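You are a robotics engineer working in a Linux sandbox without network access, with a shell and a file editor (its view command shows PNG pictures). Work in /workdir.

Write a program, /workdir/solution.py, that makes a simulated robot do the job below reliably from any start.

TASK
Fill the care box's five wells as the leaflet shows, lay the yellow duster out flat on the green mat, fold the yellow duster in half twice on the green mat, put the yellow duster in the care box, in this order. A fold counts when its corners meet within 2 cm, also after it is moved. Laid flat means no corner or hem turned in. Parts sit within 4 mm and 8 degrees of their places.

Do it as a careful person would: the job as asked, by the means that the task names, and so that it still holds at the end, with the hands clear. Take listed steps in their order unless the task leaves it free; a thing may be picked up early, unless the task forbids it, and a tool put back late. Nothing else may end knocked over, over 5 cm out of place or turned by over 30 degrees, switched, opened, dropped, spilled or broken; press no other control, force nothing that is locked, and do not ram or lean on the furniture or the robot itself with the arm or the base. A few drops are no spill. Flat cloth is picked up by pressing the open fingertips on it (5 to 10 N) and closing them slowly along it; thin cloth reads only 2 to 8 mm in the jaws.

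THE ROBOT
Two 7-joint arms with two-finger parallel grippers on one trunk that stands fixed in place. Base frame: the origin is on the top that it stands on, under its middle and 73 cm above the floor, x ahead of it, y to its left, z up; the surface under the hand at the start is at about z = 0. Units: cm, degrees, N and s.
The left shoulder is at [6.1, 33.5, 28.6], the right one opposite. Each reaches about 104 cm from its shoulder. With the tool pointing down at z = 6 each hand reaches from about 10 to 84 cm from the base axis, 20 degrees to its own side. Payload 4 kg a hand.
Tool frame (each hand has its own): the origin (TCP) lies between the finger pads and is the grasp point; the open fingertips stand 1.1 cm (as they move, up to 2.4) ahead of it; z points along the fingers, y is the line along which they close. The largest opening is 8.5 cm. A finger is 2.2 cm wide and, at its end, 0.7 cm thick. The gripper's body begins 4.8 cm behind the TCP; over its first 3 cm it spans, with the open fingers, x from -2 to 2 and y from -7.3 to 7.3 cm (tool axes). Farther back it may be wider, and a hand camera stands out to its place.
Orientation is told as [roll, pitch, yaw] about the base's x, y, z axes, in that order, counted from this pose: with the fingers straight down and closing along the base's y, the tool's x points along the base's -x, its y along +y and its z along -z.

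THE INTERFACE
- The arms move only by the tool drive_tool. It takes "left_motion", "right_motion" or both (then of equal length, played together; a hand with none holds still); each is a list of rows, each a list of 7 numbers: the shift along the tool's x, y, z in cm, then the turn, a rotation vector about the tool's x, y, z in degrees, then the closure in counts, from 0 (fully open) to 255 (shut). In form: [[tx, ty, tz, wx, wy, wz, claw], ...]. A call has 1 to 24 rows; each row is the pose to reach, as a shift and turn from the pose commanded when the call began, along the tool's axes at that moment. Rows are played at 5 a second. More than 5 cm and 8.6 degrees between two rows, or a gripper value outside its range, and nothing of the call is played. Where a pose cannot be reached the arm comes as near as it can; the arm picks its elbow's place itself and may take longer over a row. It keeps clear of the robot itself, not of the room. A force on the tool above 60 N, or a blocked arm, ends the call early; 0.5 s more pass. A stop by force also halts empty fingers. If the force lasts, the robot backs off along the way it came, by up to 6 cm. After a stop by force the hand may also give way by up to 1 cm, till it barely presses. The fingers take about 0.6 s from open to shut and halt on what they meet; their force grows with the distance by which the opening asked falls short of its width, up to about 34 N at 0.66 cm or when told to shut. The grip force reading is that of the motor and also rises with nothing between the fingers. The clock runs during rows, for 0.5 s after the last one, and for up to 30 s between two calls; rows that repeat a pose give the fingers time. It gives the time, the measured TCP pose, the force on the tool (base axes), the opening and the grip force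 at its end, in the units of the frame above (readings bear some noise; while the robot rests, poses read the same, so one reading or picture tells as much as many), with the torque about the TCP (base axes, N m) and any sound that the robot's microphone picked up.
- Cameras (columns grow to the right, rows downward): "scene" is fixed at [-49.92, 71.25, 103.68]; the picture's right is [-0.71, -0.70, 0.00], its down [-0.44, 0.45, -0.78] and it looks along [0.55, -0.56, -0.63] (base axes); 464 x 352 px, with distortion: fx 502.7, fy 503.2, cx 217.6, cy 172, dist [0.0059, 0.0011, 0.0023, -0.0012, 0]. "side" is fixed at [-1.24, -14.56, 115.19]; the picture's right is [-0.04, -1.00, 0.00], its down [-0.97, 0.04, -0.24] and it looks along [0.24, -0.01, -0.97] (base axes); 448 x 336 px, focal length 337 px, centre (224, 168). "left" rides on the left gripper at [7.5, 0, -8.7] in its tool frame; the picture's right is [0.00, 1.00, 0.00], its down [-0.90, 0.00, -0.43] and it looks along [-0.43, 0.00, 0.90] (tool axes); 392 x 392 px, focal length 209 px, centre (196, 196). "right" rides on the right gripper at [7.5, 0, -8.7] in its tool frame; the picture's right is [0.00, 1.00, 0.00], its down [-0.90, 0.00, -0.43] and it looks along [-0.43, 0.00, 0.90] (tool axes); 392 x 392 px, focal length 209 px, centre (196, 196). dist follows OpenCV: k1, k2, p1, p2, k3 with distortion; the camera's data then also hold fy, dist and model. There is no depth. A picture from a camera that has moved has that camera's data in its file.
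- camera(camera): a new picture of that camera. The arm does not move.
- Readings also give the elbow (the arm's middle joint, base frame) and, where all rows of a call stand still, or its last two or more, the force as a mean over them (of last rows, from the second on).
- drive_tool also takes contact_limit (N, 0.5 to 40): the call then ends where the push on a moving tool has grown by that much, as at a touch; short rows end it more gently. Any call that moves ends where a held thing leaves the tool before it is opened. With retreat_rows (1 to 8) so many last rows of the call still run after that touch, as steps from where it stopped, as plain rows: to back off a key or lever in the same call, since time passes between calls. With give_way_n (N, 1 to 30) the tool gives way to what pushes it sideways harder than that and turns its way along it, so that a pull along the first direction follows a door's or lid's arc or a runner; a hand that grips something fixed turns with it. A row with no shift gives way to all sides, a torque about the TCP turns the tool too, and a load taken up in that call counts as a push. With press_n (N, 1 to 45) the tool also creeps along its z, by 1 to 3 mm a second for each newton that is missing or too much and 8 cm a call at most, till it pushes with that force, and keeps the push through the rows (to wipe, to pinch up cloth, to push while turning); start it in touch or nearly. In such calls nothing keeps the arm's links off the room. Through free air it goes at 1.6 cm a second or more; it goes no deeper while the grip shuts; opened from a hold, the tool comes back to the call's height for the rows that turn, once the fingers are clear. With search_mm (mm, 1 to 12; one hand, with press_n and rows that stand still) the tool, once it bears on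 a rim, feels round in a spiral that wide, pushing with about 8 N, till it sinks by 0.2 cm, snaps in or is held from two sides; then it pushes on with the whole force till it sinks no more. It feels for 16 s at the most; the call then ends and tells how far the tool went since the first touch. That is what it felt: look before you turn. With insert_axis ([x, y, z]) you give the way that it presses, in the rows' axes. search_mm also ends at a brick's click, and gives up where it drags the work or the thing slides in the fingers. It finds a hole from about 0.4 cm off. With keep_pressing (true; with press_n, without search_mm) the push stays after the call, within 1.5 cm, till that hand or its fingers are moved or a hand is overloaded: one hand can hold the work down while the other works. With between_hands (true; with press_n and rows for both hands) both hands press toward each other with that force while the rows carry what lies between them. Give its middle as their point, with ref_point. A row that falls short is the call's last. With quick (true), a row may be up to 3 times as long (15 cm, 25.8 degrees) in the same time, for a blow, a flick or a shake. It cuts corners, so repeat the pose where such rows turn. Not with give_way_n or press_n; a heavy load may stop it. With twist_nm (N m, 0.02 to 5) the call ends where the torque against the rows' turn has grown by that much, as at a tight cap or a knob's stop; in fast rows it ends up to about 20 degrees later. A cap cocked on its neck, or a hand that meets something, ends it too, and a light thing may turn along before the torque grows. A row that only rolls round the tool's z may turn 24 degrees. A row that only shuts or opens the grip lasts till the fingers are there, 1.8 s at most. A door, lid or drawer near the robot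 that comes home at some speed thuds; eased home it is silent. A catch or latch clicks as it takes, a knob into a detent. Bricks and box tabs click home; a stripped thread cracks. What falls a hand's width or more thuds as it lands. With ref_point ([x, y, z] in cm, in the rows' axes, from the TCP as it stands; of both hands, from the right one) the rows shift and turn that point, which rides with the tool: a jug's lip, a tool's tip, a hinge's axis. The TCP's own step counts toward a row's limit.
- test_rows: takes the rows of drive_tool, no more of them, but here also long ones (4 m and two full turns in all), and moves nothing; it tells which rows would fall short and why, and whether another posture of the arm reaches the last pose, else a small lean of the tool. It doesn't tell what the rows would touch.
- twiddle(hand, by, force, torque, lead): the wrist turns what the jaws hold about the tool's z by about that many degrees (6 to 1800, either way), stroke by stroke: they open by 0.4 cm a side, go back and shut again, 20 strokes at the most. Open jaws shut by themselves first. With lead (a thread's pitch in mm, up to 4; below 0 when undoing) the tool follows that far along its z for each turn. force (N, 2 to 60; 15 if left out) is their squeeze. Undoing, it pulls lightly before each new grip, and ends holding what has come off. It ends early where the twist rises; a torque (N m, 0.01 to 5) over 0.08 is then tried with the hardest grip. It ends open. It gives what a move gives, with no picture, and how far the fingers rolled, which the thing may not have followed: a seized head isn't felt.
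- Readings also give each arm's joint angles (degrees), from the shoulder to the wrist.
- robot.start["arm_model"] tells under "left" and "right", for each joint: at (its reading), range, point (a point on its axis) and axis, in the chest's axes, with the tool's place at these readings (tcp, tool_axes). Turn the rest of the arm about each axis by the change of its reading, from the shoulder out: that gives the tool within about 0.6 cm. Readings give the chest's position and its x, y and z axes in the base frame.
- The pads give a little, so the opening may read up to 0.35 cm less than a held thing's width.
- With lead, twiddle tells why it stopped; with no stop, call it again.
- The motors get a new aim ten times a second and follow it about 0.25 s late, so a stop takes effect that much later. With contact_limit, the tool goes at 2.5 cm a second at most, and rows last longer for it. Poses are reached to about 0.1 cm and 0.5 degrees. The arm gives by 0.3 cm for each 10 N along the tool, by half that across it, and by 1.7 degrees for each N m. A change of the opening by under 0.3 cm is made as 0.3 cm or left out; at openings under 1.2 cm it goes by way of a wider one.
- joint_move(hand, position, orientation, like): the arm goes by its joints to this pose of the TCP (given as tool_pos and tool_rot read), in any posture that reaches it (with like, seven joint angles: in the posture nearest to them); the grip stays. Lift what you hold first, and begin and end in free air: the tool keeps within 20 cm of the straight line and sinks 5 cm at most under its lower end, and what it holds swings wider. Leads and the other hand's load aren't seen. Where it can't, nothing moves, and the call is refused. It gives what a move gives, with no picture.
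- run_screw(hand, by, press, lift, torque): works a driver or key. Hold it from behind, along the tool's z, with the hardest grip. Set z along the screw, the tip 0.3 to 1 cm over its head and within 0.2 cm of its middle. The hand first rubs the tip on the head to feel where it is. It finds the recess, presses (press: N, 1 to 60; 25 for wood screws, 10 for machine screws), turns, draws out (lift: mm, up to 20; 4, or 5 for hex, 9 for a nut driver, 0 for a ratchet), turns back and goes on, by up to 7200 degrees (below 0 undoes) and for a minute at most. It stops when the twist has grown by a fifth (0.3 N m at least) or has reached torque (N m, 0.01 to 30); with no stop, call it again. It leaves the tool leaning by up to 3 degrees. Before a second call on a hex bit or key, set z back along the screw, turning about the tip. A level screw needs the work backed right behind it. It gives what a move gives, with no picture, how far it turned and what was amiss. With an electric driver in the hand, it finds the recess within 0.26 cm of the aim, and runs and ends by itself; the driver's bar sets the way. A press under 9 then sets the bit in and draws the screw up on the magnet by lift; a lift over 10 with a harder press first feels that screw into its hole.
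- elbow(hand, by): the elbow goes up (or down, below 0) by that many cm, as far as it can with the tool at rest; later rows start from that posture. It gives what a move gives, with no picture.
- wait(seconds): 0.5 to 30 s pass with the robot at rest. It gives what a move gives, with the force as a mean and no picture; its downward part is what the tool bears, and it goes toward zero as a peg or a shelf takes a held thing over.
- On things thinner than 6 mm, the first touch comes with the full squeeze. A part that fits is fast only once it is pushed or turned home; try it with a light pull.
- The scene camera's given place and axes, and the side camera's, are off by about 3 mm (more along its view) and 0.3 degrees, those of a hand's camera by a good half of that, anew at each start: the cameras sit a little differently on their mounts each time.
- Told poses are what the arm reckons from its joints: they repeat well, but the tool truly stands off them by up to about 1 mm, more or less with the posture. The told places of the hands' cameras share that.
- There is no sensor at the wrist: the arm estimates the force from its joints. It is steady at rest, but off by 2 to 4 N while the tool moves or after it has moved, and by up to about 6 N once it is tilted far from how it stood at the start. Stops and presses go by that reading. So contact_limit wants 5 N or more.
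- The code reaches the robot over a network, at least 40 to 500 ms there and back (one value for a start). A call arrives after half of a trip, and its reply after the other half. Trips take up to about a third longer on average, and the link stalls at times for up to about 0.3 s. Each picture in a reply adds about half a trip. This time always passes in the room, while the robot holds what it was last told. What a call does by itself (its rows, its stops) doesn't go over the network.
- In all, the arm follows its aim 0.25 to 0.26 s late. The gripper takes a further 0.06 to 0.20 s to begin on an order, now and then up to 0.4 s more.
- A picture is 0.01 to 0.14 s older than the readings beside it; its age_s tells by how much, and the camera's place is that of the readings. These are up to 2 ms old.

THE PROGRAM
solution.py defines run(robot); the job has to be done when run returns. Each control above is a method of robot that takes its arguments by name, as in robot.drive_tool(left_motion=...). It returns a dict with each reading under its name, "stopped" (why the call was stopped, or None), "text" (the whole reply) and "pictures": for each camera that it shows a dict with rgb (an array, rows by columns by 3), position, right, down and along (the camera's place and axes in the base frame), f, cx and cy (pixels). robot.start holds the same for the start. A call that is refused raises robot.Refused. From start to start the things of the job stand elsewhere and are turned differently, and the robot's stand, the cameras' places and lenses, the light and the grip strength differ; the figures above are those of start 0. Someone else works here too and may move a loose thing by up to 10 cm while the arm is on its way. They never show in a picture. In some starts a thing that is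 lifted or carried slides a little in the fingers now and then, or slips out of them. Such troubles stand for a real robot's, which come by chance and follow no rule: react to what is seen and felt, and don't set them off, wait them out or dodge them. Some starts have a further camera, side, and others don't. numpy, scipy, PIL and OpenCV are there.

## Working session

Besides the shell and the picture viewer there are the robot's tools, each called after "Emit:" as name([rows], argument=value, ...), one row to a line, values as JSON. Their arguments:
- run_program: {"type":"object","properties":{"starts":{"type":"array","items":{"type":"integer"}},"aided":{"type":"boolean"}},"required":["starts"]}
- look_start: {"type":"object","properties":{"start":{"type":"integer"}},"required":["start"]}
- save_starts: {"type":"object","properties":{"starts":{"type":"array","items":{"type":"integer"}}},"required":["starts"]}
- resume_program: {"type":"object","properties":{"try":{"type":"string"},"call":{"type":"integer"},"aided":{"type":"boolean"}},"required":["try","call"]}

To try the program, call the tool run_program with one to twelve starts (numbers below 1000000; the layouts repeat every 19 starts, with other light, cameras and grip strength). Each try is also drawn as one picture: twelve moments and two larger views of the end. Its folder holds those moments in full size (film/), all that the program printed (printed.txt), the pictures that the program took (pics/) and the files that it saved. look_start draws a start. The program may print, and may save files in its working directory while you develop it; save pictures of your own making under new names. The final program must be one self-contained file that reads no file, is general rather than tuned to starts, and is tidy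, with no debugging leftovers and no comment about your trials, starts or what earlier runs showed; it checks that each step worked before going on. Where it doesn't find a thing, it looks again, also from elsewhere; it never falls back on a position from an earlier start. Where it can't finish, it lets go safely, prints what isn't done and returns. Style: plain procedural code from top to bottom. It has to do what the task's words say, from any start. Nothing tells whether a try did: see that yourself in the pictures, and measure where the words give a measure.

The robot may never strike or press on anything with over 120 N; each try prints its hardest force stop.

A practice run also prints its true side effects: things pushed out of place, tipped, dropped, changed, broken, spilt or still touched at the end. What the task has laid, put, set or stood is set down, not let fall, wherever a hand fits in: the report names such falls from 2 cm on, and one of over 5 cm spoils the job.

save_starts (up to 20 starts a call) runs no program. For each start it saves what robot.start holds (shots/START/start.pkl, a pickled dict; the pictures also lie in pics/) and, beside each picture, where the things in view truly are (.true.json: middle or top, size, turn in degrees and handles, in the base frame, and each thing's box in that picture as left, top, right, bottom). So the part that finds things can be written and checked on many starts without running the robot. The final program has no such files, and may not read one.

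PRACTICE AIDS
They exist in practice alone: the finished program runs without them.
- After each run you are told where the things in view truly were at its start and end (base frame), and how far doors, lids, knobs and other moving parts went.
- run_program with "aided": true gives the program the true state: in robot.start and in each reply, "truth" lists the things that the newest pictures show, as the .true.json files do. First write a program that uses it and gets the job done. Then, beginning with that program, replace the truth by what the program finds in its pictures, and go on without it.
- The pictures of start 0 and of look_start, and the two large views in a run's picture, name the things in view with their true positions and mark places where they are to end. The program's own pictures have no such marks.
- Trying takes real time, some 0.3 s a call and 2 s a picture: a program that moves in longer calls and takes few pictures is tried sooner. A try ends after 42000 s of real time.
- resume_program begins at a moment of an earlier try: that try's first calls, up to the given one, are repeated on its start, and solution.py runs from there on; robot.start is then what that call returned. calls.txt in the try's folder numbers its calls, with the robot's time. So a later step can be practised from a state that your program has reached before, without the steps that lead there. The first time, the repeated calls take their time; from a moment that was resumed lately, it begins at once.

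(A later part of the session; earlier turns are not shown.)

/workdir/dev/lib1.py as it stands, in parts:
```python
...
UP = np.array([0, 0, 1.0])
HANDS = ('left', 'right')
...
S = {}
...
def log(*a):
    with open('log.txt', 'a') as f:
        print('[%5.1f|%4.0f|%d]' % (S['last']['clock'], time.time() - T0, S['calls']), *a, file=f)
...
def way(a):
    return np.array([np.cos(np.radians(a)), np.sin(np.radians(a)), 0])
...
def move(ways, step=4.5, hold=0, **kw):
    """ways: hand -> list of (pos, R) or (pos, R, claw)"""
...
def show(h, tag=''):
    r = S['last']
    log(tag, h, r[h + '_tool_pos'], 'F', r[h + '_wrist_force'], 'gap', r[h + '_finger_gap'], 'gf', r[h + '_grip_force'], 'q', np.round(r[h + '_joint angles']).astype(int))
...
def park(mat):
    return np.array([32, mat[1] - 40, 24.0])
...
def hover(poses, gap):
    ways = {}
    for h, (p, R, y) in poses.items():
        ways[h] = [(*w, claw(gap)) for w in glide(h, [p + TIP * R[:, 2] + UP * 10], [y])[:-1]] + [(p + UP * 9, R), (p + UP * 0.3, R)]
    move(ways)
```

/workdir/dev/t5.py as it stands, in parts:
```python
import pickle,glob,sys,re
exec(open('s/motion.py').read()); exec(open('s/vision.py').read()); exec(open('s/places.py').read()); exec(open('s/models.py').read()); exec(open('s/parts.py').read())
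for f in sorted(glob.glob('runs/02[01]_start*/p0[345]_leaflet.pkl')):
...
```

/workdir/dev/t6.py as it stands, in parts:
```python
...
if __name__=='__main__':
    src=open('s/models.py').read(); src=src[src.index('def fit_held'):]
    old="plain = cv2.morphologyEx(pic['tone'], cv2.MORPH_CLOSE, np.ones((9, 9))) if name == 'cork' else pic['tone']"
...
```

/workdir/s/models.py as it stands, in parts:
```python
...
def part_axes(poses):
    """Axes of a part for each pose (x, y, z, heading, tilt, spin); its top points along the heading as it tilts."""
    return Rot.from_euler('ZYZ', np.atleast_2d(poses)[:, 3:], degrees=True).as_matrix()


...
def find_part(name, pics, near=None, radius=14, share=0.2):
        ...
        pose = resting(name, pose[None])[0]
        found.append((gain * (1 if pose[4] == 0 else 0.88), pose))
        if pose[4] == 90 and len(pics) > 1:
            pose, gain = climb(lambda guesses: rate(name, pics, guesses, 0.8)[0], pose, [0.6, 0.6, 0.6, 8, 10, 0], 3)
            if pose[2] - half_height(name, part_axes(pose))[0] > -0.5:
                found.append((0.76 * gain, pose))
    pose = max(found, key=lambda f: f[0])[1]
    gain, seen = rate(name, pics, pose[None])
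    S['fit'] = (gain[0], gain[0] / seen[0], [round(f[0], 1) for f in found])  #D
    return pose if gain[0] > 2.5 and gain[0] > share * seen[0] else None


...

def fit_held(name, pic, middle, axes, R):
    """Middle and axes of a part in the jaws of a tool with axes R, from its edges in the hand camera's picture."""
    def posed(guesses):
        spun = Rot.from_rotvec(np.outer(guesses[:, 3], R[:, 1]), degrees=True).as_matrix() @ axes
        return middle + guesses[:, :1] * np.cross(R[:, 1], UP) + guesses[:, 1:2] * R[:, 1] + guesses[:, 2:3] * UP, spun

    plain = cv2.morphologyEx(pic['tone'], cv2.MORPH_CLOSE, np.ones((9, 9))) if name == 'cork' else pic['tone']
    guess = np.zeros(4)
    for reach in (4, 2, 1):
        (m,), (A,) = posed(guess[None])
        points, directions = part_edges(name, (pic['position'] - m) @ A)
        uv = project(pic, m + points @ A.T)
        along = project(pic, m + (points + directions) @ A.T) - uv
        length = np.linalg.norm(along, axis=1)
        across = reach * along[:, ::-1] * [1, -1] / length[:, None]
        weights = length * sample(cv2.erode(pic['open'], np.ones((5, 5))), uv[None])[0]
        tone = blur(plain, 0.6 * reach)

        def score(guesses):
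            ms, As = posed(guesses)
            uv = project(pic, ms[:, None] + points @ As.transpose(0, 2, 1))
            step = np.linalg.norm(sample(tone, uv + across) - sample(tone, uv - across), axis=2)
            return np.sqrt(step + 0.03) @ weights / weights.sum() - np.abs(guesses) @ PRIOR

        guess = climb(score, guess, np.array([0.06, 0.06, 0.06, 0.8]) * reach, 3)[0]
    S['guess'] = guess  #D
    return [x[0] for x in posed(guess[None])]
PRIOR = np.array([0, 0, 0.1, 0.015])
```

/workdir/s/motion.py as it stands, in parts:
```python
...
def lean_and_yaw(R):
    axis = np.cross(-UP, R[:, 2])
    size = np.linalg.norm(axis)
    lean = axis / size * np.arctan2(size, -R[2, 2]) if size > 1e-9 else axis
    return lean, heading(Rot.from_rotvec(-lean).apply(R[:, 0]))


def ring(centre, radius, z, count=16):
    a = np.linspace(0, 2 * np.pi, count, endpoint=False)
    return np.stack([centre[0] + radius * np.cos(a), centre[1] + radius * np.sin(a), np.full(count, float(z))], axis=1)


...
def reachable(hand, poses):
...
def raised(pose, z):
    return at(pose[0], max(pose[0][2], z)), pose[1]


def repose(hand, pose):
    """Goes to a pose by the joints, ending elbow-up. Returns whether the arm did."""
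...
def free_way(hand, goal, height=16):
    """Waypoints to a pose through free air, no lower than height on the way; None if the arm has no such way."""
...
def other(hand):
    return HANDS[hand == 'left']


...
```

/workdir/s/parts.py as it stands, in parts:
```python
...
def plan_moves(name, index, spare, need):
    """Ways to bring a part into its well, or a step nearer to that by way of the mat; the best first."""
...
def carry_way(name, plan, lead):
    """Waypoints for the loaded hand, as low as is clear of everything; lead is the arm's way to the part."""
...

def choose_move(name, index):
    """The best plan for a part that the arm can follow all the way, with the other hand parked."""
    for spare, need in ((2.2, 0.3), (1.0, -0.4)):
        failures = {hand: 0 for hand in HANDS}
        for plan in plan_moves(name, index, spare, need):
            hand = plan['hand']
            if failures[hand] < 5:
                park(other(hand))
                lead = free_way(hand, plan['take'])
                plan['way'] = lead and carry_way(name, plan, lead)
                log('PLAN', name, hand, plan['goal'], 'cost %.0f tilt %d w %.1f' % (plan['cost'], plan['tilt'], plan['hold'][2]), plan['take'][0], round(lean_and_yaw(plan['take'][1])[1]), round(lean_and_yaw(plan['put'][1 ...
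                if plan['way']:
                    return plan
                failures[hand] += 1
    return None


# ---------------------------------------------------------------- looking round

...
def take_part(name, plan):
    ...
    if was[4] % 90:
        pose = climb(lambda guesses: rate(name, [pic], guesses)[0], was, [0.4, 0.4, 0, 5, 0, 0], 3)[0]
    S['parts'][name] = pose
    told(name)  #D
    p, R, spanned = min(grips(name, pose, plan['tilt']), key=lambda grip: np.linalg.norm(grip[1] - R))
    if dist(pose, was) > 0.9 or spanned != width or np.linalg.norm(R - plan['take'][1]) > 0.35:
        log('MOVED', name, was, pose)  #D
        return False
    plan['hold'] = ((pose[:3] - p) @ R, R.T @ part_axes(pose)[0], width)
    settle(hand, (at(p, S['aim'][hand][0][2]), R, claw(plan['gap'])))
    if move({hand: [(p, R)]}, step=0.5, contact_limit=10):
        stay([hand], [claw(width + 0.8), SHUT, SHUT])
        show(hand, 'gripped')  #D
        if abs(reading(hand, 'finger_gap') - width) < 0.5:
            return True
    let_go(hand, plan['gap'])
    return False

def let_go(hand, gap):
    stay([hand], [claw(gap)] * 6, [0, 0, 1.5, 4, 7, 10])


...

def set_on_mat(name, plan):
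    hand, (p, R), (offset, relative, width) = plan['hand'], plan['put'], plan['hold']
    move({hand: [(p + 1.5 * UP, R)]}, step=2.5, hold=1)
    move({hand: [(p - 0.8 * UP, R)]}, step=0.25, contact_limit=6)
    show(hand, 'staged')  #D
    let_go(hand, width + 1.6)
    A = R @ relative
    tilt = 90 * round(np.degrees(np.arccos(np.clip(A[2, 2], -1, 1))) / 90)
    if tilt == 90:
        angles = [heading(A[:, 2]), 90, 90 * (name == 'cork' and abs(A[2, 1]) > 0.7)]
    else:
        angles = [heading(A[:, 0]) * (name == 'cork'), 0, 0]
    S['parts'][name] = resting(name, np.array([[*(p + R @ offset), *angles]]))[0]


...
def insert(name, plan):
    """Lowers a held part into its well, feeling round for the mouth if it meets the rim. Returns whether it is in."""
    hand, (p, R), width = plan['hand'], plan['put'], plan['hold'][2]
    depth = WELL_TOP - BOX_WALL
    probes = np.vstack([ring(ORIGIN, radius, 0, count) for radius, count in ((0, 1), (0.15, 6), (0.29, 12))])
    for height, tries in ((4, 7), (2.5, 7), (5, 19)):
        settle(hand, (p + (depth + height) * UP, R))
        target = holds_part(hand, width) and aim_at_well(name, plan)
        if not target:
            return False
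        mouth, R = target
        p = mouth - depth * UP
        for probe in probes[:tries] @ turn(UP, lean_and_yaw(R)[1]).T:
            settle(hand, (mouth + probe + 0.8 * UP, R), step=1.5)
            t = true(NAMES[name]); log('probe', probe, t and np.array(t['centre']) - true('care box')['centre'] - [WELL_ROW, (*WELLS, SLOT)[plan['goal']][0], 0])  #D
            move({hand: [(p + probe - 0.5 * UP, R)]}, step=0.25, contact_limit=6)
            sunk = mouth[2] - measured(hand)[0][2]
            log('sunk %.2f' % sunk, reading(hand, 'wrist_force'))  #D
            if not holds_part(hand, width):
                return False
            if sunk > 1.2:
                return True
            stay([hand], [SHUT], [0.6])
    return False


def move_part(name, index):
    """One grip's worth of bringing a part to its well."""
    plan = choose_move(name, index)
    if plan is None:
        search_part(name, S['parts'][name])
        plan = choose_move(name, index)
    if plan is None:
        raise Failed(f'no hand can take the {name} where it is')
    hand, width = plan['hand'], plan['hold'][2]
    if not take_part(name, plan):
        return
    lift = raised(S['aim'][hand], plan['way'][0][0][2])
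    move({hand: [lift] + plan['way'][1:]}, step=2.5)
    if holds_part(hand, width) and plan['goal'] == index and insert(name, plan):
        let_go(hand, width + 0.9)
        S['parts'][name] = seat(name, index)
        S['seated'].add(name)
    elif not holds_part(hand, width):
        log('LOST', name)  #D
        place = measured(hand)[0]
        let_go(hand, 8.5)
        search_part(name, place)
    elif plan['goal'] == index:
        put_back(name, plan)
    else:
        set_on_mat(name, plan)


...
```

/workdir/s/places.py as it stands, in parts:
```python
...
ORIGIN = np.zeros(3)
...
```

```bash
cd /workdir; python3 - <<'E'
s=open('s/models.py').read()
s=s.replace("""def fit_held(name""","""def unspeckled(tone):
    \"\"\"A picture's tone with the specks of cork wiped out, and a further channel that tells where they were.\"\"\"
    def morph(image, kind, size):
        return cv2.morphologyEx(image, kind, np.ones((size, size)))

    rough = morph(morph(morph(tone[..., 2].copy(), cv2.MORPH_GRADIENT, 5), cv2.MORPH_CLOSE, 5), cv2.MORPH_OPEN, 15)
    return np.dstack([0.3 * morph(tone, cv2.MORPH_CLOSE, 9), 4 * np.clip(morph(rough, cv2.MORPH_ERODE, 5), 0.08, 0.3)])


def fit_held(name""")
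s=s.replace("plain = cv2.morphologyEx(pic['tone'], cv2.MORPH_CLOSE, np.ones((9, 9))) if name == 'cork' else pic['tone']","plain = unspeckled(pic['tone']) if name == 'cork' else pic['tone']")
s=s.replace("np.abs(guesses) @ PRIOR","np.abs(guesses) @ [0.08, 0.06, 0.2, 0.03]").replace("PRIOR = np.array([0, 0, 0.1, 0.015])\n","")
s=s.replace("S['fit'] = (gain[0], gain[0] / seen[0],","S['fit'] = (gain[0], gain[0] / (seen[0] + 1e-6),")
open('s/models.py','w').write(s)
s=open('s/parts.py').read()
a=s.index("def choose_move"); b=s.index("# ---------------------------------------------------------------- looking round")
s=s[:a]+'''def hover(hand, pose):
    """Goes by the joints to a place well above a pose. Returns whether the arm did."""
    return any(repose(hand, raised(pose, z)) for z in (26, 22, 18))


def choose_move(name, index):
    """The best plan for a part that the arm can follow, with the other hand parked. Where it has no way, it goes by its joints."""
    for by_joints, spare, need in ((False, 2.2, 0.3), (True, 2.2, 0.3), (False, 1.0, -0.4), (True, 1.0, -0.4)):
        failures = {hand: 0 for hand in HANDS}
        for plan in plan_moves(name, index, spare, need):
            hand = plan['hand']
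            if failures[hand] < 4:
                park(other(hand))
                if by_joints:
                    move({hand: [raised(S['aim'][hand], 26)]})
                    lead = hover(hand, plan['take']) and reachable(hand, [plan['take']]) and [plan['take']]
                else:
                    lead = free_way(hand, plan['take'])
                plan['way'] = lead and carry_way(name, plan, lead)
                log('PLAN', name, hand, plan['goal'], 'cost %.0f tilt %d w %.1f' % (plan['cost'], plan['tilt'], plan['hold'][2]), plan['take'][0], round(lean_and_yaw(plan['take'][1])[1]), round(lean_and_yaw(plan['put'][1])[1]), by_joints, bool(lead), plan['way'] and plan['way'][4][0])  #D
                if plan['way'] or lead and by_joints:
                    return plan
                failures[hand] += 1
    return None


'''+s[b:]
s=s.replace("""    lift = raised(S['aim'][hand], plan['way'][0][0][2])
    move({hand: [lift] + plan['way'][1:]}, step=2.5)
""","""    if plan['way']:
        move({hand: [raised(S['aim'][hand], plan['way'][0][0][2])] + plan['way'][1:]}, step=2.5)
    else:
        move({hand: [raised(S['aim'][hand], 26)]}, step=2.5)
        if not hover(hand, plan['put']):
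            return set_down(name, hand, plan['take'], width)
""")
s=s.replace("""def set_on_mat(name, plan):
    hand, (p, R), (offset, relative, width) = plan['hand'], plan['put'], plan['hold']
    move({hand: [(p + 1.5 * UP, R)]}, step=2.5, hold=1)
    move({hand: [(p - 0.8 * UP, R)]}, step=0.25, contact_limit=6)
    show(hand, 'staged')  #D
    let_go(hand, width + 1.6)
""","""def set_down(hand, pose, width):
    p, R = pose
    move({hand: [(p + 1.5 * UP, R)]}, step=2.5, hold=1)
    move({hand: [(p - 0.8 * UP, R)]}, step=0.25, contact_limit=6)
    show(hand, 'staged')  #D
    let_go(hand, width + 1.6)


def set_on_mat(name, plan):
    (p, R), (offset, relative, width) = plan['put'], plan['hold']
    set_down(plan['hand'], plan['put'], width)
""").replace("set_down(name, hand, plan['take'], width)","set_down(hand, plan['take'], width)")
s=s.replace("""    plan['hold'] = ((pose[:3] - p) @ R, R.T @ part_axes(pose)[0], width)
""","""    plan['take'], plan['hold'] = (p, R), ((pose[:3] - p) @ R, R.T @ part_axes(pose)[0], width)
""")
s=s.replace("""    probes = np.vstack([ring(ORIGIN, radius, 0, count) for radius, count in ((0, 1), (0.15, 6), (0.29, 12))])
    for height, tries in ((4, 7), (2.5, 7), (5, 19)):
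""","""    probes = 0.15 * np.array([i * way(0) + j * way(60) for i in range(-4, 5) for j in range(-2, 3)])
    probes = probes[np.argsort(np.linalg.norm(probes * [1, 1.6, 0], axis=1))]
    for height, tries in ((4, 9), (2.5, 9), (5, 23)):
""")
open('s/parts.py','w').write(s)
E
cat dev/lib1.py dev/c1.py
```

```text
import numpy as np, cv2, pickle, time
from scipy.spatial.transform import Rotation as Rot
from scipy import ndimage
np.set_printoptions(precision=1, suppress=True, linewidth=200)
R0 = np.diag([-1.0, 1.0, -1.0])
UP = np.array([0, 0, 1.0])
HANDS = ('left', 'right')
SH = {'left': np.array([6, 33, 28.58]), 'right': np.array([6, -33, 28.58])}
TIP = 2.35
S = {}
T0 = time.time()
def log(*a):
    with open('log.txt', 'a') as f:
        print('[%5.1f|%4.0f|%d]' % (S['last']['clock'], time.time() - T0, S['calls']), *a, file=f)
def unit(v):
    v = np.array(v, float); return v / np.linalg.norm(v)
def wrap(a):
    return (a + 180) % 360 - 180
def head(v):
    return float(np.degrees(np.arctan2(v[1], v[0])))
def way(a):
    return np.array([np.cos(np.radians(a)), np.sin(np.radians(a)), 0])
def at(p, z):
    return np.array([p[0], p[1], z], float)
def turn(axis, deg):
    return Rot.from_rotvec(unit(axis) * deg, degrees=True).as_matrix()
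def rpy(*a):
    return Rot.from_euler('xyz', a, degrees=True).as_matrix() @ R0
def meas(h):
    r = S['last']
    return np.array(r[h + '_tool_pos'], float), rpy(*r[h + '_tool_rot'])
def claw(gap):
    return float(np.interp(gap, [-1, 0, 4.17, 5.24, 8.52], [255, 229, 126.5, 100, 0]))
def init(robot):
    S.update(robot=robot, last=robot.start, n=0, calls=0)
    if 'clock' not in robot.start: S['last'] = robot.wait(seconds=0.5)
    st = S['last']
    S['cmd'] = {h: meas(h) for h in HANDS}
    S['claw'] = {h: 255 if st[h + '_finger_gap'] < 1.2 else claw(st[h + '_finger_gap']) for h in HANDS}
def natural(h, p, R):
    w = np.array(p, float) - 30.95 * R[:, 2] - SH[h]
    d = np.linalg.norm(w); a, b = 42.08, 31.44
    az = np.arctan2(w[1], w[0]); dd = np.clip(d, 12, a + b - .01)
    q4 = np.pi - np.arccos((a * a + b * b - dd * dd) / (2 * a * b))
    q2 = np.arccos(w[2] / d) - np.arccos((a * a + dd * dd - b * b) / (2 * a * dd))
    M = Rot.from_euler('ZY', [az, q2 + q4]).as_matrix().T @ R @ np.diag([-1., -1, 1])
    q5, q6, q7 = np.arctan2(M[1, 2], M[0, 2]), np.arccos(np.clip(M[2, 2], -1, 1)), np.arctan2(M[2, 1], -M[2, 0])
    s = 1 if h == 'left' else -1
    return np.degrees([-s * az, q2, 0, q4, s * q5, q6, s * q7]), d
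def easy(h, p, R):
    q, d = natural(h, p, R)
    return 28 <= d <= 70.5 and q[5] < 104
def downward(yaw):
    return turn(UP, yaw) @ np.diag([1., -1, -1])
def lean(h, tip, yaw):
    """pose with the fingertips at tip, leaning along the arm as little as its reach needs"""
    side = np.cross(tip - SH[h], UP)
    for t in sorted(np.arange(-45, 70, 1.0), key=abs):
        R = turn(side, t) @ downward(yaw)
        if easy(h, tip - TIP * R[:, 2], R):
            return tip - TIP * R[:, 2], R
    log('NO LEAN', h, tip)
    return tip + TIP * UP, downward(yaw)
def level(h, tip, yaw):
    for t in sorted(np.arange(-32, 50, 1.0), key=abs):
        R = turn(way(yaw - 90), t) @ downward(yaw)
        p = tip - TIP * R[:, 2] + UP * 1.1 * abs(R[2, 0])
        if easy(h, p, R):
            return p, R, t
def play(paths, **kw):
    n = max(len(p) for p in paths.values())
    for k in range(0, n, 24):
        args = {}
        for h, p in paths.items():
            p = (p + [p[-1]] * (n - len(p)))[k:k + 24]
            p0, Rc = S['cmd'][h]
            args[h + '_motion'] = [[*map(float, Rc.T @ (q - p0)), *map(float, Rot.from_matrix(Rc.T @ R).as_rotvec(degrees=True)), float(c)] for q, R, c in p]
            S['cmd'][h] = (np.array(p[-1][0], float), p[-1][1]); S['claw'][h] = p[-1][2]
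        r = S['last'] = S['robot'].drive_tool(**args, **kw); S['calls'] += 1
        for h in paths:
            if r['stopped'] or 'press_n' in kw or np.linalg.norm(meas(h)[0] - S['cmd'][h][0]) > 0.7:
                if 'press_n' not in kw: log('SHORT', h, S['cmd'][h][0], meas(h)[0], r[h + '_joint angles'], [l for l in r['text'].split('\n') if not l.startswith(('left', 'right', 'chest', 'clock'))])
                S['cmd'][h] = meas(h)
                if 'press_n' in kw and not r['stopped']:
                    S['cmd'][h] = (meas(h)[0] + 0.03 * kw['press_n'] * meas(h)[1][:, 2], meas(h)[1])
        if r['stopped']:
            log('STOPPED', r['stopped']); break
    return r
def move(ways, step=4.5, hold=0, **kw):
    """ways: hand -> list of (pos, R) or (pos, R, claw)"""
    m = max(len(w) for w in ways.values())
    pts = {h: [(*S['cmd'][h], S['claw'][h])] for h in ways}
    for h, w in ways.items():
        for g in w + [w[-1]] * (m - len(w)):
            pts[h].append((np.array(g[0], float), g[1], g[2] if len(g) > 2 else pts[h][-1][2]))
    cost = [max(max(np.linalg.norm(p[i + 1][0] - p[i][0]) / step, np.degrees(Rot.from_matrix(p[i][1].T @ p[i + 1][1]).magnitude()) / 8, 1e-3) for p in pts.values()) for i in range(m)]
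    ends = np.concatenate([[0], np.cumsum(cost)])
    n = int(np.ceil(ends[-1])); paths = {h: [] for h in ways}
    for t in np.linspace(0, ends[-1], n + 1)[1:]:
        i = min(np.searchsorted(ends, t) - 1, m - 1); f = (t - ends[i]) / cost[i]
        for h, p in pts.items():
            v = Rot.from_matrix(p[i][1].T @ p[i + 1][1]).as_rotvec()
            paths[h].append((p[i][0] + f * (p[i + 1][0] - p[i][0]), p[i][1] @ Rot.from_rotvec(v * f).as_matrix(), p[i + 1][2]))
    return play({h: p + [p[-1]] * hold for h, p in paths.items()}, **kw)
def jmove(h, p, R):
    q, d = natural(h, p, R)
    S['last'] = S['robot'].joint_move(hand=h, position=[float(v) for v in p], orientation=[float(v) for v in Rot.from_matrix(R @ R0).as_euler('xyz', degrees=True)], like=[float(v) for v in q]); S['calls'] += 1
    S['cmd'][h] = meas(h)
def snap(cam, tag=None):
    r = S['robot'].camera(camera=cam); S['calls'] += 1
    p = r['pictures'][cam]
    S['n'] += 1
    pickle.dump({'pic': p, 'truth': r.get('truth'), 'read': {k: v for k, v in S['last'].items() if k not in ('pictures', 'truth', 'text')}}, open('p%02d_%s.pkl' % (S['n'], tag or cam), 'wb'))
    return p
def show(h, tag=''):
    r = S['last']
    log(tag, h, r[h + '_tool_pos'], 'F', r[h + '_wrist_force'], 'gap', r[h + '_finger_gap'], 'gf', r[h + '_grip_force'], 'q', np.round(r[h + '_joint angles']).astype(int))
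def thing(name, key=None):
    for t in S['last'].get('truth') or []:
        if t['name'] == name and (key is None or key in t): return t
def du(tag=''):
    t = thing('yellow duster')
    log(tag, 'duster', t and (t['own_corners'], t['top_z'], t['lies_open']))
def project(pic, P):
    d = np.asarray(P, float) - pic['position']
    z = np.maximum(d @ pic['along'], 1e-3)
    return np.stack([pic['cx'] + pic['f'] * (d @ pic['right']) / z, pic['cy'] + pic['f'] * (d @ pic['down']) / z], -1)
CELL = 0.2
def flat_view(pic, centre, half, z):
    n = int(2 * half / CELL)
    g = (np.arange(n) - (n - 1) / 2) * CELL
    P = np.stack([*np.meshgrid(centre[0] + g, centre[1] + g, indexing='ij'), np.full((n, n), z)], -1)
    uv = project(pic, P).astype(np.float32) - 0.5
    return cv2.remap(pic['rgb'], uv[..., 0], uv[..., 1], cv2.INTER_LINEAR), P
def yellow(rgb):
    r, g, b = np.moveaxis(cv2.GaussianBlur(rgb.astype(np.float32), (0, 0), 0.8), -1, 0)
    y = (r + g) / 2 - b
    sat = y / (r + 10)
    core = (sat > 0.45) & (g > 0.65 * r) & (g < 1.05 * r) & (y > 40)
    if core.sum() < 50: return core
    return (r > 0.97 * g) & (g > 0.65 * r) & ((y > 0.5 * np.median(y[core])) | (sat > 0.42) & (y > 25))
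def outline(pic, centre, half=30, z=0.4):
    im, P = flat_view(pic, centre, half, z)
    m = cv2.morphologyEx(yellow(im).astype(np.uint8), cv2.MORPH_CLOSE, np.ones((3, 3), np.uint8))
    c = max(cv2.findContours(m, cv2.RETR_EXTERNAL, cv2.CHAIN_APPROX_NONE)[0], key=cv2.contourArea)[:, 0]
    c = ndimage.gaussian_filter1d(P[c[:, 1], c[:, 0], :2], 1.5, axis=0, mode='wrap')
    s = np.concatenate([[0], np.cumsum(np.linalg.norm(np.diff(np.vstack([c, c[:1]]), axis=0), axis=1))])
    t = np.arange(0, s[-1], 0.25)
    c = np.stack([np.interp(t, s[:-1], c[:, k], period=s[-1]) for k in range(2)], 1)
    if area(c) < 0: c = c[::-1]
    return c
def cross(a, b):
    return a[..., 0] * b[..., 1] - a[..., 1] * b[..., 0]
def area(c):
    return cross(c, np.roll(c, -1, 0)).sum() / 2
def angles(c, near, far):
    a = np.roll(c, far, 0) - np.roll(c, near, 0); b = np.roll(c, -far, 0) - np.roll(c, -near, 0)
    return np.degrees(np.arctan2(cross(b, a), (a * b).sum(1))) % 360, a, b
def tips(c):
    sharp = angles(c, 0, 8)[0]
    ang, a, b = angles(c, 3, 20)
    out = []
    for i in np.flatnonzero((sharp == ndimage.minimum_filter1d(sharp, 21, mode='wrap')) & (sharp < 145)):
        u = head(b[i]) + ang[i] / 2
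        out.append(dict(i=i, p=at(c[i], 0), inward=wrap(u), angle=ang[i], sharp=sharp[i]))
    return out
def pinch_pose(h, tip, yaw, spin=0):
    best = None
    az = head(tip - SH[h])
    for dy in range(-90, 91, 10):
        for y in (yaw + dy, yaw + dy + 180):
            y = az + wrap(y - az)
            lv = level(h, tip, y)
            if lv:
                cost = abs(dy) + abs(lv[2]) * 1.2 + 2 * max(0, abs(y - az) - 100) + 2 * max(0, abs(y + spin - az) - 100) + 0.05 * abs(y - az)
                if best is None or cost < best[0]: best = (cost, lv[0], lv[1], y, lv[2], dy)
    log('pinch pose', h, tip, 'yaw %.0f tilt %.0f dev %.0f' % best[3:])
    return best[1:4]
def yaw_now(h):
    R = S['cmd'][h][1]
    v = np.cross(R[:, 2], -UP); n = np.linalg.norm(v)
    if n > 1e-6: R = turn(v, np.degrees(np.arcsin(min(n, 1)))) @ R
    return head(R[:, 0])
def tip_now(h):
    p, R = S['cmd'][h]
    return p + TIP * R[:, 2]
def glide(h, pts, yaws=None):
    """waypoints for the fingertips along pts"""
    cur, y0 = tip_now(h), yaw_now(h)
    out = []
    for k, p in enumerate(pts):
        az0, az1 = head(cur - SH[h]), head(p - SH[h])
        y0 = az0 + wrap(y0 - az0)
        y1 = y0 if yaws is None else az1 + wrap(yaws[k] - az1)
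        for f in (0.25, 0.5, 0.75, 1):
            out.append(lean(h, cur + (p - cur) * f, y0 + (y1 - y0) * f))
        cur, y0 = p, y1
    return out
def pinch(poses, gap=4.0, force=7, rows=6):
    ways = {}
    for h, (p, R, y) in poses.items():
        ways[h] = [(*w, claw(gap)) for w in glide(h, [p + TIP * R[:, 2] + UP * 10], [y])[:-1]] + [(p + UP * 9, R), (p + UP * 0.4, R)]
    move(ways)
    cs = [claw(gap)] * 3 + list(np.linspace(claw(gap), 255, rows + 1)[1:]) + [255] * 2
    play({h: [(*S['cmd'][h], c) for c in cs] for h in poses}, press_n=force)
    for h in poses: show(h, 'pinch')
def release(hands, gap=4.0):
    play({h: [(S['cmd'][h][0] + UP * z, S['cmd'][h][1], claw(gap)) for z in (0, 0, 0, 1, 3, 6)] for h in hands})

def stay(hands, cs, dz=None, **kw):
    dz = [0] * len(cs) if dz is None else dz
    return play({h: [(S['cmd'][h][0] + UP * z, S['cmd'][h][1], c) for c, z in zip(cs, dz)] for h in hands}, **kw)
def shows(hands, tag=''):
    for h in hands: show(h, tag)
def park(mat):
    return np.array([32, mat[1] - 40, 24.0])
def look(mat, tag, centre=None, z=37):
    centre = mat if centre is None else centre
    ways = {'left': [(*w, 0) for w in glide('left', [at(centre, z) + [2, 0, 0]], [0])]}
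    ways['right'] = glide('right', [at(tip_now('right'), 20) * .7 + .3 * park(mat), park(mat)], [yaw_now('right'), 30])[1::2]
    move(ways)
    c = outline(snap('left', tag), centre)
    T = tips(c); du(tag)
    log('area %.0f' % area(c), [(t['p'][:2].round(1).tolist(), int(t['angle']), int(t['sharp'])) for t in T])
    return c, T
def hover(poses, gap):
    ways = {}
    for h, (p, R, y) in poses.items():
        ways[h] = [(*w, claw(gap)) for w in glide(h, [p + TIP * R[:, 2] + UP * 10], [y])[:-1]] + [(p + UP * 9, R), (p + UP * 0.3, R)]
    move(ways)
SIDE = 31.2
def eye_pose(h, centre, height, yaw=0):
    for dz in range(0, 30, 2):
        for pitch in (8, 14, 20, 26, 32):
            R = turn(way(yaw - 90), pitch) @ downward(yaw)
            z = height - dz
            p = at(centre, z) - way(yaw) * z * np.tan(np.radians(pitch - 8)) - R @ [7.5, 0, -8.7]
            if easy(h, p, R):
                return p, R
def askew(h):
    q = natural(h, *meas(h))[0]
    return np.abs(wrap(q - S['last'][h + '_joint angles'])).max()
def travel(goals):
    """free-air moves to poses, hands open"""
    ways = {}
    for h, (p, R) in goals.items():
        y = yaw_of(R); tip = p + TIP * R[:, 2]; cur = tip_now(h)
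        up = [at(cur, max(cur[2], min(tip[2], 14)))]
        ways[h] = [(*w, 0) for w in glide(h, up + [tip], [yaw_now(h), y])[3:-1]] + [(p, R, 0)]
    move(ways)
def yaw_of(R):
    v = np.cross(R[:, 2], -UP); n = np.linalg.norm(v)
    if n > 1e-6: R = turn(v, np.degrees(np.arcsin(min(n, 1)))) @ R
    return head(R[:, 0])
def look(mat, tag, centre=None, z=52):
    centre = mat if centre is None else centre
    pose = eye_pose('left', centre, z)
    travel({'left': pose, 'right': lean('right', park(mat), 30)})
    if askew('left') > 60: show('left', 'ASKEW'); jmove('left', *pose)
    if askew('right') > 60: show('right', 'ASKEW'); jmove('right', *lean('right', park(mat), 30))
    c = outline(snap('left', tag), centre, 34)
    T = tips(c); du(tag)
    log('area %.0f' % area(c), [(t['p'][:2].round(1).tolist(), int(t['angle']), int(t['sharp'])) for t in T])
    return c, T
def grip_pose(h, tip, closing, spin=0, strict=1):
    """pose for a pinch whose jaws close along the heading closing, or as near to it as the arm allows"""
    best = None
    az = head(tip - SH[h])
    for dy in range(-90, 91, 10):
        for y in (closing + 90 + dy, closing - 90 + dy):
            y = az + wrap(y - az)
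            lv = level(h, tip, y)
            if lv:
                cost = strict * abs(dy) + abs(lv[2]) * 1.2 + 2 * max(0, abs(y - az) - 110) + 2 * max(0, abs(y + spin - az) - 110) + 0.05 * abs(y - az)
                if best is None or cost < best[0]: best = (cost, lv[0], lv[1], y, lv[2], dy)
    log('grip pose', h, tip, 'yaw %.0f tilt %.0f dev %.0f' % best[3:])
    return best[1:4]
def pinch(poses, gap=4.2, force=7):
    """returns the hands that hold cloth after a short lift"""
    hover(poses, gap)
    cs = [claw(gap)] * 3 + list(np.linspace(claw(gap), 255, 7)[1:]) + [255] * 2
    r = stay(poses, cs, press_n=force)
    for k in range(2):
        if r['stopped']:
            now = min(claw(r[h + '_finger_gap']) for h in poses)
            r = stay(poses, list(np.linspace(now, 255, 6)[1:]) + [255] * 2, press_n=force)
    shows(poses, 'pinch')
    S['gripped'] = {h: tip_now(h) for h in poses}
    stay(poses, [255] * 5, [0.2, 0.5, 1.2, 2.2, 2.2]); shows(poses, 'lifted')
    return [h for h in poses if S['last'][h + '_finger_gap'] > 0.1]
def grasp(spots, gap=4.2):
    """spots: hand -> (tip, closing heading, inward heading, spin, strictness)"""
    held = []
    for k in range(3):
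        poses = {h: grip_pose(h, p + k * 0.9 * way(inward), closing + (0, 0, 45)[k], spin, strict) for h, (p, closing, inward, spin, strict) in spots.items() if h not in held}
        held += pinch(poses, gap + 0.5 * k)
        if len(held) == len(spots): return True
        log('MISSED', k, held)
    release(held)
    return False
def swing(keys, step=4.5, hold=0, flat_end=False):
    """keys: (middle, turn, widening) of the hands that hold the cloth"""
    g = S['hold']; ways = {}
    mid = np.mean([p for p, y in g.values()], 0)
    for h, (p, y) in g.items():
        arm = at(p - mid, 0); n = np.linalg.norm(arm)
        pts = [m + (turn(UP, t) @ arm * (1 + e / 2 / n) if n > 1 else 0) for m, t, e in keys]
        ways[h] = glide(h, pts, [y + t for m, t, e in keys])
        if flat_end:
            lv = level(h, pts[-1], y + keys[-1][1])
            if lv: ways[h][-1] = lv[:2]
    r = move(ways, step=step, hold=hold)
    if r['stopped']:
        shows(g, 'lost')
    return r
def note(hands):
    S['hold'] = {h: (tip_now(h), yaw_now(h)) for h in hands}
    return at(np.mean([p for p, y in S['hold'].values()], 0), 0)
def iron(hands, out, gap=4.6):
    """set the fingertips down and open them along the mat, which smooths the pinched ridge"""
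    play({h: [(at(S['cmd'][h][0], level(h, at(tip_now(h), 0.5), yaw_now(h))[0][2]), S['cmd'][h][1], 255)] * 2 for h in hands})
    gaps = [0, 0] + list(np.linspace(0, gap, 6)[1:]) + [gap]
    play({h: [(S['cmd'][h][0] + out * g * 0.4, S['cmd'][h][1], claw(g) if g else 255) for g in gaps] for h in hands}, press_n=5)
    shows(hands, 'ironed')
    stay(hands, [claw(gap)] * 3, [1, 3, 7])
def spread(a, b, centre, mat, clean):
    """a, b: tips"""
    if abs(wrap(90 - head(a['p'] - b['p']))) > 90: a, b = b, a
    spin = wrap(90 - head(a['p'] - b['p']))
    e = unit(a['p'] - b['p']); n = np.cross(e, UP); ahead = n @ (a['p'] - centre) > 0
    out = n if ahead else -n
    final = clean and ahead
    if clean:
        spots = {h: (at(t['p'] - 2.5 * out - s * 1.7 * e, 0.3), head(out), head(-out - s * e), spin, 3 if final else 0.3) for h, t, s in (('left', a, 1), ('right', b, -1))}
    else:
        spots = {h: (at(t['p'] + 2.6 * way(t['inward']), 0.3), t['inward'] + 90, t['inward'], spin, 1) for h, t in (('left', a), ('right', b))}
    if not grasp(spots): return None
    m0 = note(HANDS); w = np.linalg.norm(tip_now('left') - tip_now('right'))
    d = 1 if final else -1
    y = mat[1] - 1 + max(0, w - 28) / 2
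    x0, x1 = (mat[0] - 20, mat[0] + 15) if final else (mat[0] + 26, mat[0] + 26 - 39)
    top = np.array([x0, y, 32 if clean else 34])
    log('spread w %.1f spin %.0f final %d' % (w, spin, final))
    swing([(at(m0, 8), 0, 0), (at(.7 * m0 + .3 * top, 25), .3 * spin, 0), (at(.3 * m0 + .7 * top, 34), .7 * spin, 0), (top, spin, 0.3)], hold=2); du('curtain'); shows(HANDS)
    snap('left', 'curt')
    swing([(np.array([x0 + (x1 - x0) * f, y, z]), spin, .3) for f, z in ((.25, 26), (.8, 6), (.98, 2), (1, 1.2))], step=3.5, flat_end=final); du('laid'); shows(HANDS)
    if final:
        iron(HANDS, way(0))
    else:
        release(HANDS)
    return np.array([x1, y, 0]), d, w
def square(c):
    (x, y), (w, h), a = cv2.minAreaRect(c.astype(np.float32))
    a = (a + 45) % 90 - 45
    u, v = way(a), way(a + 90)
    su, sv = c @ u[:2], c @ v[:2]
    return (su.max() + su.min()) / 2 * u + (sv.max() + sv.min()) / 2 * v, a, np.ptp(su), np.ptp(sv)
def fold_one(c, mat):
    m, a, lx, ly = square(c); log('square', m, a, lx, ly)
    spots = {h: (at(m + s * (ly / 2 - 2.6) * way(a + 90), .3), a, a - s * 90, -a, 5) for h, s in (('left', 1), ('right', -1))}
    if not grasp(spots): return
    m0 = note(HANDS); du('ridge'); snap('left', 'ridge')
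    x1 = mat[0] + 4.6 + 5.5; y = mat[1] - 2
    swing([(at(m0, 12), 0, 0), (np.array([x1 - 23, y, 17]), -a, .2)], hold=2); du('hang'); snap('left', 'hang')
    swing([(np.array([x1 - dx, y, z]), -a, .2) for dx, z in ((15, 12), (3, 2.5), (0, 1.2))], step=3); du('laid'); shows(HANDS)
    release(HANDS, 5)
def fold_two(c, mat):
    m, a, lx, ly = square(c); log('square', m, a, lx, ly)
    if not grasp({'left': (at(m, .5), a + 90, a, -a, 5)}, 4.6): return
    m0 = note(['left']); du('ridge'); snap('left', 'ridge')
    y1 = mat[1] - 14; x = mat[0] + 4.6
    swing([(at(m0, 12), 0, 0), (np.array([x, y1 + 23, 17]), -a, 0)], hold=2); du('hang'); snap('left', 'hang'); snap('scene')
    swing([(np.array([x, y1 + dy, z]), -a, 0) for dy, z in ((15, 12), (3, 3), (0, 1.6))], step=3); du('laid'); show('left')
    release(['left'], 5)
def stow(c, mat):
    m, a, lx, ly = square(c); log('square', m, a, lx, ly)
    box = mat + [4.6, -37, 0]
    travel({'left': lean('left', at(mat + [0, 15, 0], 30), 0)})
    if not grasp({'right': (at(m - (ly / 2 - 2.6) * way(a + 90), .8), a + 90, a + 90, -a, 5)}, 4.6): return
    m0 = note(['right']); du('ridge'); snap('right', 'ridge')
    swing([(at(m0 + [0, -2, 0], 7), 0, 0), (at(box + [0, 10, 0], 9), -a, 0), (at(box, 8), -a, 0), (at(box + [0, -5, 0], 4), -a, 0), (at(box + [0, -6.5, 0], 2.4), -a, 0)], step=2.5); du('inbox'); snap('right', 'inbox')
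    release(['right'], 5)
    travel({'right': eye_pose('right', box, 35)}); snap('right', 'end'); du('end')
```

```bash
cd /workdir; cat dev/c3.py dev/c5.py dev/e10.py
```

```text
def spread_of():
    C = np.array(thing('yellow duster')['own_corners'])
    D = sorted(round(float(np.linalg.norm(C[i] - C[j])), 1) for i in range(4) for j in range(i))
    log('SPREAD', D)
def close_in(hands, gap, force, shift=None):
    """shut the jaws along the cloth while pressing, ease the press, lift a little; returns the hands that hold"""
    for k in range(3):
        fs = [0] * (3 if k == 0 else 0) + list(np.linspace(0, 1, 7)[1:]) + [1.2]
        r = play({h: [(S['cmd'][h][0] + (0 if shift is None else shift * min(f, 1) * gap / 2), S['cmd'][h][1], claw(gap * (1 - f)) if f < 1 else 255) for f in fs] for h in hands}, press_n=force)
        if not r['stopped']: break
        gap = max(r[h + '_finger_gap'] for h in hands)
    shows(hands, 'pinch')
    play({h: [(meas(h)[0] + UP * 0.2, S['cmd'][h][1], 255)] * 2 for h in hands}); shows(hands, 'eased')
    stay(hands, [255] * 3, [0.5, 1.3, 2.2]); shows(hands, 'lifted')
    return [h for h in hands if S['last'][h + '_finger_gap'] > 0.1]
def grasp(spots, gap=4.2, force=7):
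    held = []
    for k in range(3):
        poses = {h: grip_pose(h, p + k * 0.9 * way(inward), closing + (0, 0, 45)[k], spin, strict) for h, (p, closing, inward, spin, strict) in spots.items() if h not in held}
        hover(poses, gap + 0.5 * k)
        held += close_in(list(poses), gap + 0.5 * k, force)
        if len(held) == len(spots): return True
        log('MISSED', k, held)
    if held: release(held)
    return False
def lay_keys(end, d, length, run, last=((2.5, 2.5), (0, 1.2))):
    return [at(end - d * s, z) for s, z in ((run, length + 2.8), (run - 6.5, length + 0.3), (run - 13, length - 2.6), *last)]
def iron(hands, out, gap=4.6):
    ways = {}
    for h in hands:
        p, R, t = level(h, at(tip_now(h) - 2.0 * out, 0.6), yaw_now(h))
        ways[h] = [(p, R)]
    move(ways, step=1.2); du('down')
    gaps = [0, 0] + list(np.linspace(0, gap, 6)[1:]) + [gap] * 3
    fw = [0, 0] + list(np.linspace(0, gap / 2, 6)[1:]) + [gap / 2 + s for s in (1, 2, 3)]
    play({h: [(S['cmd'][h][0] + out * f, S['cmd'][h][1], claw(g) if g else 255) for g, f in zip(gaps, fw)] for h in hands}, press_n=5)
    shows(hands, 'ironed'); du()
    stay(hands, [claw(gap)] * 3, [1, 3, 7])
def spread(a, b, centre, mat, clean):
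    if abs(wrap(90 - head(a['p'] - b['p']))) > 90: a, b = b, a
    spin = wrap(90 - head(a['p'] - b['p']))
    e = unit(a['p'] - b['p']); n = np.cross(e, UP); ahead = n @ (a['p'] - centre) > 0
    out = n if ahead else -n
    final = clean and ahead
    if clean:
        spots = {h: (at(t['p'] - 2.5 * out - s * 1.6 * e, 0.3), head(out), head(-out - s * e), spin, 3 if final else 0.3) for h, t, s in (('left', a, 1), ('right', b, -1))}
    else:
        spots = {h: (at(t['p'] + 2.7 * way(t['inward']), 0.3), t['inward'] + 90, t['inward'], spin, 1) for h, t in (('left', a), ('right', b))}
    if not grasp(spots, force=7 if clean else 5): return None
    m0 = note(HANDS); w = np.linalg.norm(tip_now('left') - tip_now('right'))
    more = max(0.3, 24 - w)
    y = mat[1] - 1 + max(0, w - 28) / 2
    if final:
        keys = lay_keys(np.array([mat[0] + 12, y, 0]), way(0), 26.8, min(35, mat[0] - 3), ((2, 5.2), (0, 3.6)))
    elif clean:
        keys = lay_keys(np.array([26, y, 0]), way(180), 26.8, mat[0] + 1)
    else:
        keys = [np.array([x, y, z]) for x, z in ((mat[0] + 27, 33), (mat[0] + 12, 24), (27, 2.5), (25, 1.2))]
    top = keys[0]
    log('spread w %.1f spin %.0f clean %d final %d' % (w, spin, clean, final))
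    swing([(at(m0, 8), 0, 0), (at(.7 * m0 + .3 * top, 25), .3 * spin, 0), (at(.3 * m0 + .7 * top, top[2] + 2), .7 * spin, more / 2), (top, spin, more)], hold=2); du('curtain'); shows(HANDS)
    swing([(k, spin, more) for k in keys[1:]], step=3.5, flat_end=final); du('laid'); shows(HANDS)
    ends = [tip_now(h) for h in HANDS]
    if final and min(S['last'][h + '_finger_gap'] for h in HANDS) > 0.1:
        iron(HANDS, way(0))
    else:
        release(HANDS)
    return dict(ends=[at(p, 0) for p in ends], back=way(180 if final else 0), sure=[bool(t.get('sure')) for t in (a, b)])
def drag(t, mat):
    end = np.array([mat[0] + 3, mat[1] - 17, 0]); d = way(-90)
    spin = wrap(90 - t['inward'])
    if not grasp({'left': (at(t['p'] + 2.5 * way(t['inward']), 0.3), t['inward'] + 90, t['inward'], spin, 1)}): return None
    m0 = note(['left']); top = at(end - 48 * d, 45)
    az = head(top - SH['left']); y0 = S['hold']['left'][1]
    spin = az + np.clip(wrap(y0 + spin - az), -100, 60) - y0
    swing([(at(m0, 8), 0, 0), (at((m0 + top) / 2, 42), spin / 2, 0), (top, spin, 0)], hold=2); du('hang'); show('left')
    swing([(at(end - s * d, z), spin, 0) for s, z in ((28, 30), (3, 3), (0, 1.2))], step=4); du('laid')
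    release(['left'])
    return dict(ends=[end], back=-d, sure=[False])
def hems(c, T):
    """pairs of tips joined by a straight run of the outline as long as a side"""
    out = []; n = len(c)
    for a in T:
        for b in T:
            k = (b['i'] - a['i']) % n; w = np.linalg.norm(b['p'] - a['p'])
            if not (25 < w < 33.5 and k * 0.25 < w + 4): continue
            e = (b['p'] - a['p'])[:2] / w
            run = c[(a['i'] + np.arange(k)) % n]
            bow = np.abs(cross(e, run - a['p'][:2])).max()
            sides = [c[(a['i'] - 32) % n] - c[(a['i'] - 4) % n], c[(b['i'] + 32) % n] - c[(b['i'] + 4) % n]]
            off = [abs(wrap(head(s) - head(e) - 90)) for s in sides]
            if bow < 2.2:
                out.append(dict(a=a, b=b, w=w, bow=bow, off=off, cost=sum(min(o, 40) for o in off) + 6 * abs(w - SIDE) + 8 * bow))
    return sorted(out, key=lambda h: h['cost'])
def flatness(c):
    m, a, lx, ly = square(c)
    cut = max(np.linalg.norm(c - (m + s * lx / 2 * way(a) + t * ly / 2 * way(a + 90))[:2], axis=1).min() for s in (1, -1) for t in (1, -1))
    log('flatness', m, 'a %.1f size %.1f %.1f cut %.1f area %.0f' % (a, lx, ly, cut, area(c)))
    return min(lx, ly) > 30 and cut < 2 and area(c) > 940
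def flatten(mat, heap):
    c, T = look(mat, 'heap', heap, 46)
    last = None; tries = 0
    for n in range(8):
        if last is None:
            last = drag(max(T, key=lambda t: t['p'][0]), mat); tries = 0
        else:
            tries += 1
            mid = np.mean(last['ends'], 0); centre = at(c.mean(0), 0)
            deep = max(T, key=lambda t: (t['p'] - mid) @ last['back']); deep['sure'] = True
            H = [h for h in hems(c, T) if deep is h['a'] or deep is h['b']]
            log('deep', deep['p'], [(h['a']['p'][:2].round().tolist(), h['b']['p'][:2].round().tolist(), round(h['w'], 1), round(h['bow'], 1), np.round(h['off']).tolist(), int(h['cost'])) for h in H])
            if H and len(last['ends']) == 2:
                h = H[0]
                last = spread(h['a'], h['b'], centre, mat, max(h['off']) < 20 and h['w'] > 29.3)
            else:
                end = last['ends'][int(np.argmax(last['sure']))]
                last = spread(deep, min([t for t in T if t is not deep], key=lambda t: np.linalg.norm(t['p'] - end)), centre, mat, False)
        centre = mat if last is None else np.mean(last['ends'], 0) + last['back'] * (19 if len(last['ends']) == 1 else 14)
        c, T = look(mat, 'op%d' % n, centre)
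        if flatness(c): return c
def fold_one(c, mat):
    m, a, lx, ly = square(c)
    spots = {h: (at(m + s * (ly / 2 - 2.0) * way(a + 90), .3), a, a - s * 90, -a, 5) for h, s in (('left', 1), ('right', -1))}
    if not grasp(spots, 4.6): return
    m0 = note(HANDS); du('ridge')
    keys = lay_keys(mat + [11, -3, 0], way(0), 14.2, 27)
    swing([(at(m0, 13), 0, 0), (keys[0], -a, .2)], hold=1); du('hang')
    swing([(k, -a, .2) for k in keys[1:]], step=3); du('laid'); shows(HANDS)
    release(HANDS, 5)
def side_by_side(h, tip, a, swing_out):
    tilt = {'left': -12, 'right': 20}[h]
    R = turn(way(a), swing_out) @ turn(way(a - 90), tilt) @ downward(a)
    return tip - TIP * R[:, 2] + UP * 1.1 * abs(np.sin(np.radians(tilt))), R
def fold_two(c, mat, gap, force):
    m, a, lx, ly = square(c); log('square', m, a, lx, ly)
    offs = {'left': lx / 2 - 2.3, 'right': 2.0 - lx / 2}
    ways = {}
    for h in HANDS:
        p, R = side_by_side(h, at(m + offs[h] * way(a), .75), a, 0)
        ways[h] = [(*w, claw(gap)) for w in glide(h, [p + UP * 10 - 14 * at(R[:, 2], 0) - ([0, 12, 0] if h == 'right' else 0 * UP)], [a])[:-1]] + [(p + UP * 6 - 4 * at(R[:, 2], 0), R), (p, R)]
    move(ways); shows(HANDS, 'hover')
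    held = close_in(HANDS, gap, force); du('ridge')
    keys = lay_keys(mat + [4.6, -16, 0], way(-90), 14.2, 27)
    def pair(keys):
        out = lambda k: float(np.clip(1.8 * (k[1] - 12), 0, 40) * min(1, (k[2] - 1.2) / 7))
        return {h: [side_by_side(h, k + offs[h] * way(b), b, out(k) * (h == 'right')) for k, b in keys] for h in HANDS}
    move(pair([(at(m, 8), a), (at(.7 * m + .3 * keys[0], 14), a / 2), (keys[0], 0)]), hold=1); du('hang'); shows(HANDS); snap('left', 'hang')
    move(pair([(k, 0) for k in keys[1:4]] + [(keys[4] + UP * .2, 0)]), step=3); du('laid'); shows(HANDS)
    release(HANDS, 5)
def stow(c, mat):
    m, a, lx, ly = square(c); log('square', m, a, lx, ly)
    box = mat + [4.6, -37, 0]; gap = 4.6
    travel({'left': lean('left', at(mat + [0, 15, 0], 30), 0)})
    R = turn(way(a), 7) @ downward(a); tip = at(m - (ly / 2 - 1.6) * way(a + 90), .6)
    p = tip - TIP * R[:, 2] + UP * 0.6
    move({'right': [(*w, claw(gap)) for w in glide('right', [tip + UP * 12], [a])[:-1]] + [(p + UP * 8, R), (p, R)]})
    close_in(['right'], gap, 14, way(a + 90))
    m0 = note(['right']); snap('right', 'ridge')
    swing([(at(m0 + [0, -2, 0], 6), 0, 0), (at(box + [0, 10, 0], 8), -a, 0), (at(box, 7), -a, 0), (at(box + [0, -4, 0], 4), -a, 0), (at(box + [0, -5.5, 0], 2.4), -a, 0)], step=2.5); du('inbox')
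    release(['right'], 5)
    travel({'right': eye_pose('right', box, 35)}); snap('right', 'end'); du('end'); spread_of()
def pp(h, tip, a, tilt, swing_out=0):
    R = turn(way(a), swing_out) @ turn(way(a - 90), tilt) @ downward(a)
    return tip - TIP * R[:, 2] + UP * 1.1 * abs(np.sin(np.radians(tilt))), R
def shut(hands, gap, force, rows=6):
    fs = [0] * 3 + list(np.linspace(0, 1, rows + 1)[1:]) + [1.2]
    play({h: [(*S['cmd'][h], claw(gap * (1 - f)) if f < 1 else 255) for f in fs] for h in hands}, press_n=force)
    shows(hands, 'pinch')
    play({h: [(meas(h)[0] + UP * 0.2, S['cmd'][h][1], 255)] * 2 for h in hands})
def fold_two(mat, gap, force, tilts, tent=0, near=2.0, far=2.3):
    C = corners(); a = 0
    ym = (C[:, 1].max() + C[:, 1].min()) / 2; x0 = C[:, 0].mean()
    m = np.array([x0 + 7.8, ym, 0]); offs = {'left': 7.6 - far, 'right': near - 7.8}
    ways = {}
    for h in HANDS:
        p, R = pp(h, at(m + offs[h] * way(a), .85), a, tilts[h])
        g = 4.2 if tent and h == 'left' else gap
        if tent and h == 'right': p = p - 5 * R[:, 2]
        ways[h] = [(*w, claw(g)) for w in glide(h, [p + UP * 10 - 14 * at(R[:, 2], 0) - ([0, 12, 0] if h == 'right' else 0 * UP)], [a])[:-1]] + [(p + UP * 6 - 4 * at(R[:, 2], 0), R), (p, R)]
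    move(ways)
    if tent:
        shut(['left'], 4.2, force); du('far')
        stay(['left'], [255] * 3, [tent / 3, tent * 2 / 3, tent]); du('tent'); snap('right', 'tent')
        move({'right': [pp('right', at(m + offs['right'] * way(a), 1.2), a, tilts['right'])]}, step=2)
        stay(['right'], [claw(gap * f) for f in (.75, .5, .25)] + [255] * 3); du('near')
    else:
        shut(HANDS, gap, force); du('pinched')
    keys = lay_keys(mat + [4.6, -16, 0], way(-90), 14.2, 27)
    def pair(keys):
        out = lambda k: float(np.clip(1.8 * (k[1] - 12), 0, 40) * min(1, (k[2] - 1.2) / 7))
        return {h: [pp(h, k + offs[h] * way(b), b, tilts[h], out(k) * (h == 'right')) for k, b in keys] for h in HANDS}
    move(pair([(at(m, 8), a), (at(.7 * m + .3 * keys[0], 14), a / 2), (keys[0], 0)]), hold=1); du('hang'); shows(HANDS); snap('left', 'hang'); snap('scene')
    move(pair([(k, 0) for k in keys[1:4]] + [(keys[4] + UP * .2, 0)]), step=3); du('laid')
    play({h: [(S['cmd'][h][0] + UP * z, S['cmd'][h][1], claw(5)) for z in (0, 0, 0, 1, 3, 6, 10, 14)] for h in HANDS})
    snap('right', 'fold2'); du('fold2'); spread_of()
def run(robot):
    init(robot); du('start')
    fold_two(np.array([39.5, 23.5, 0]), *ARGS)
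def run(robot):
    init(robot)
    mat = at(thing('green mat')['top'], 0); heap = at(thing('yellow duster')['centre'], 0)
    variant = int(abs(heap[0] * 10 + heap[1] * 70)) % 4
    jmove('right', *lean('right', park(mat), 30))
    jmove('left', *eye_pose('left', heap, 46))
    c = flatten(mat, heap)
    if c is None: return
    fold_one(c, mat); c, T = look(mat, 'fold1', mat + [4, -3, 0], z=42); spread_of()
    log('VARIANT', variant)
    fold_two(c, mat, *((4.6, 16), (6, 16), (6, 10), (5.2, 22))[variant]); c, T = look(mat, 'fold2', mat + [4, -9, 0], z=35); spread_of()
    stow(c, mat)
```

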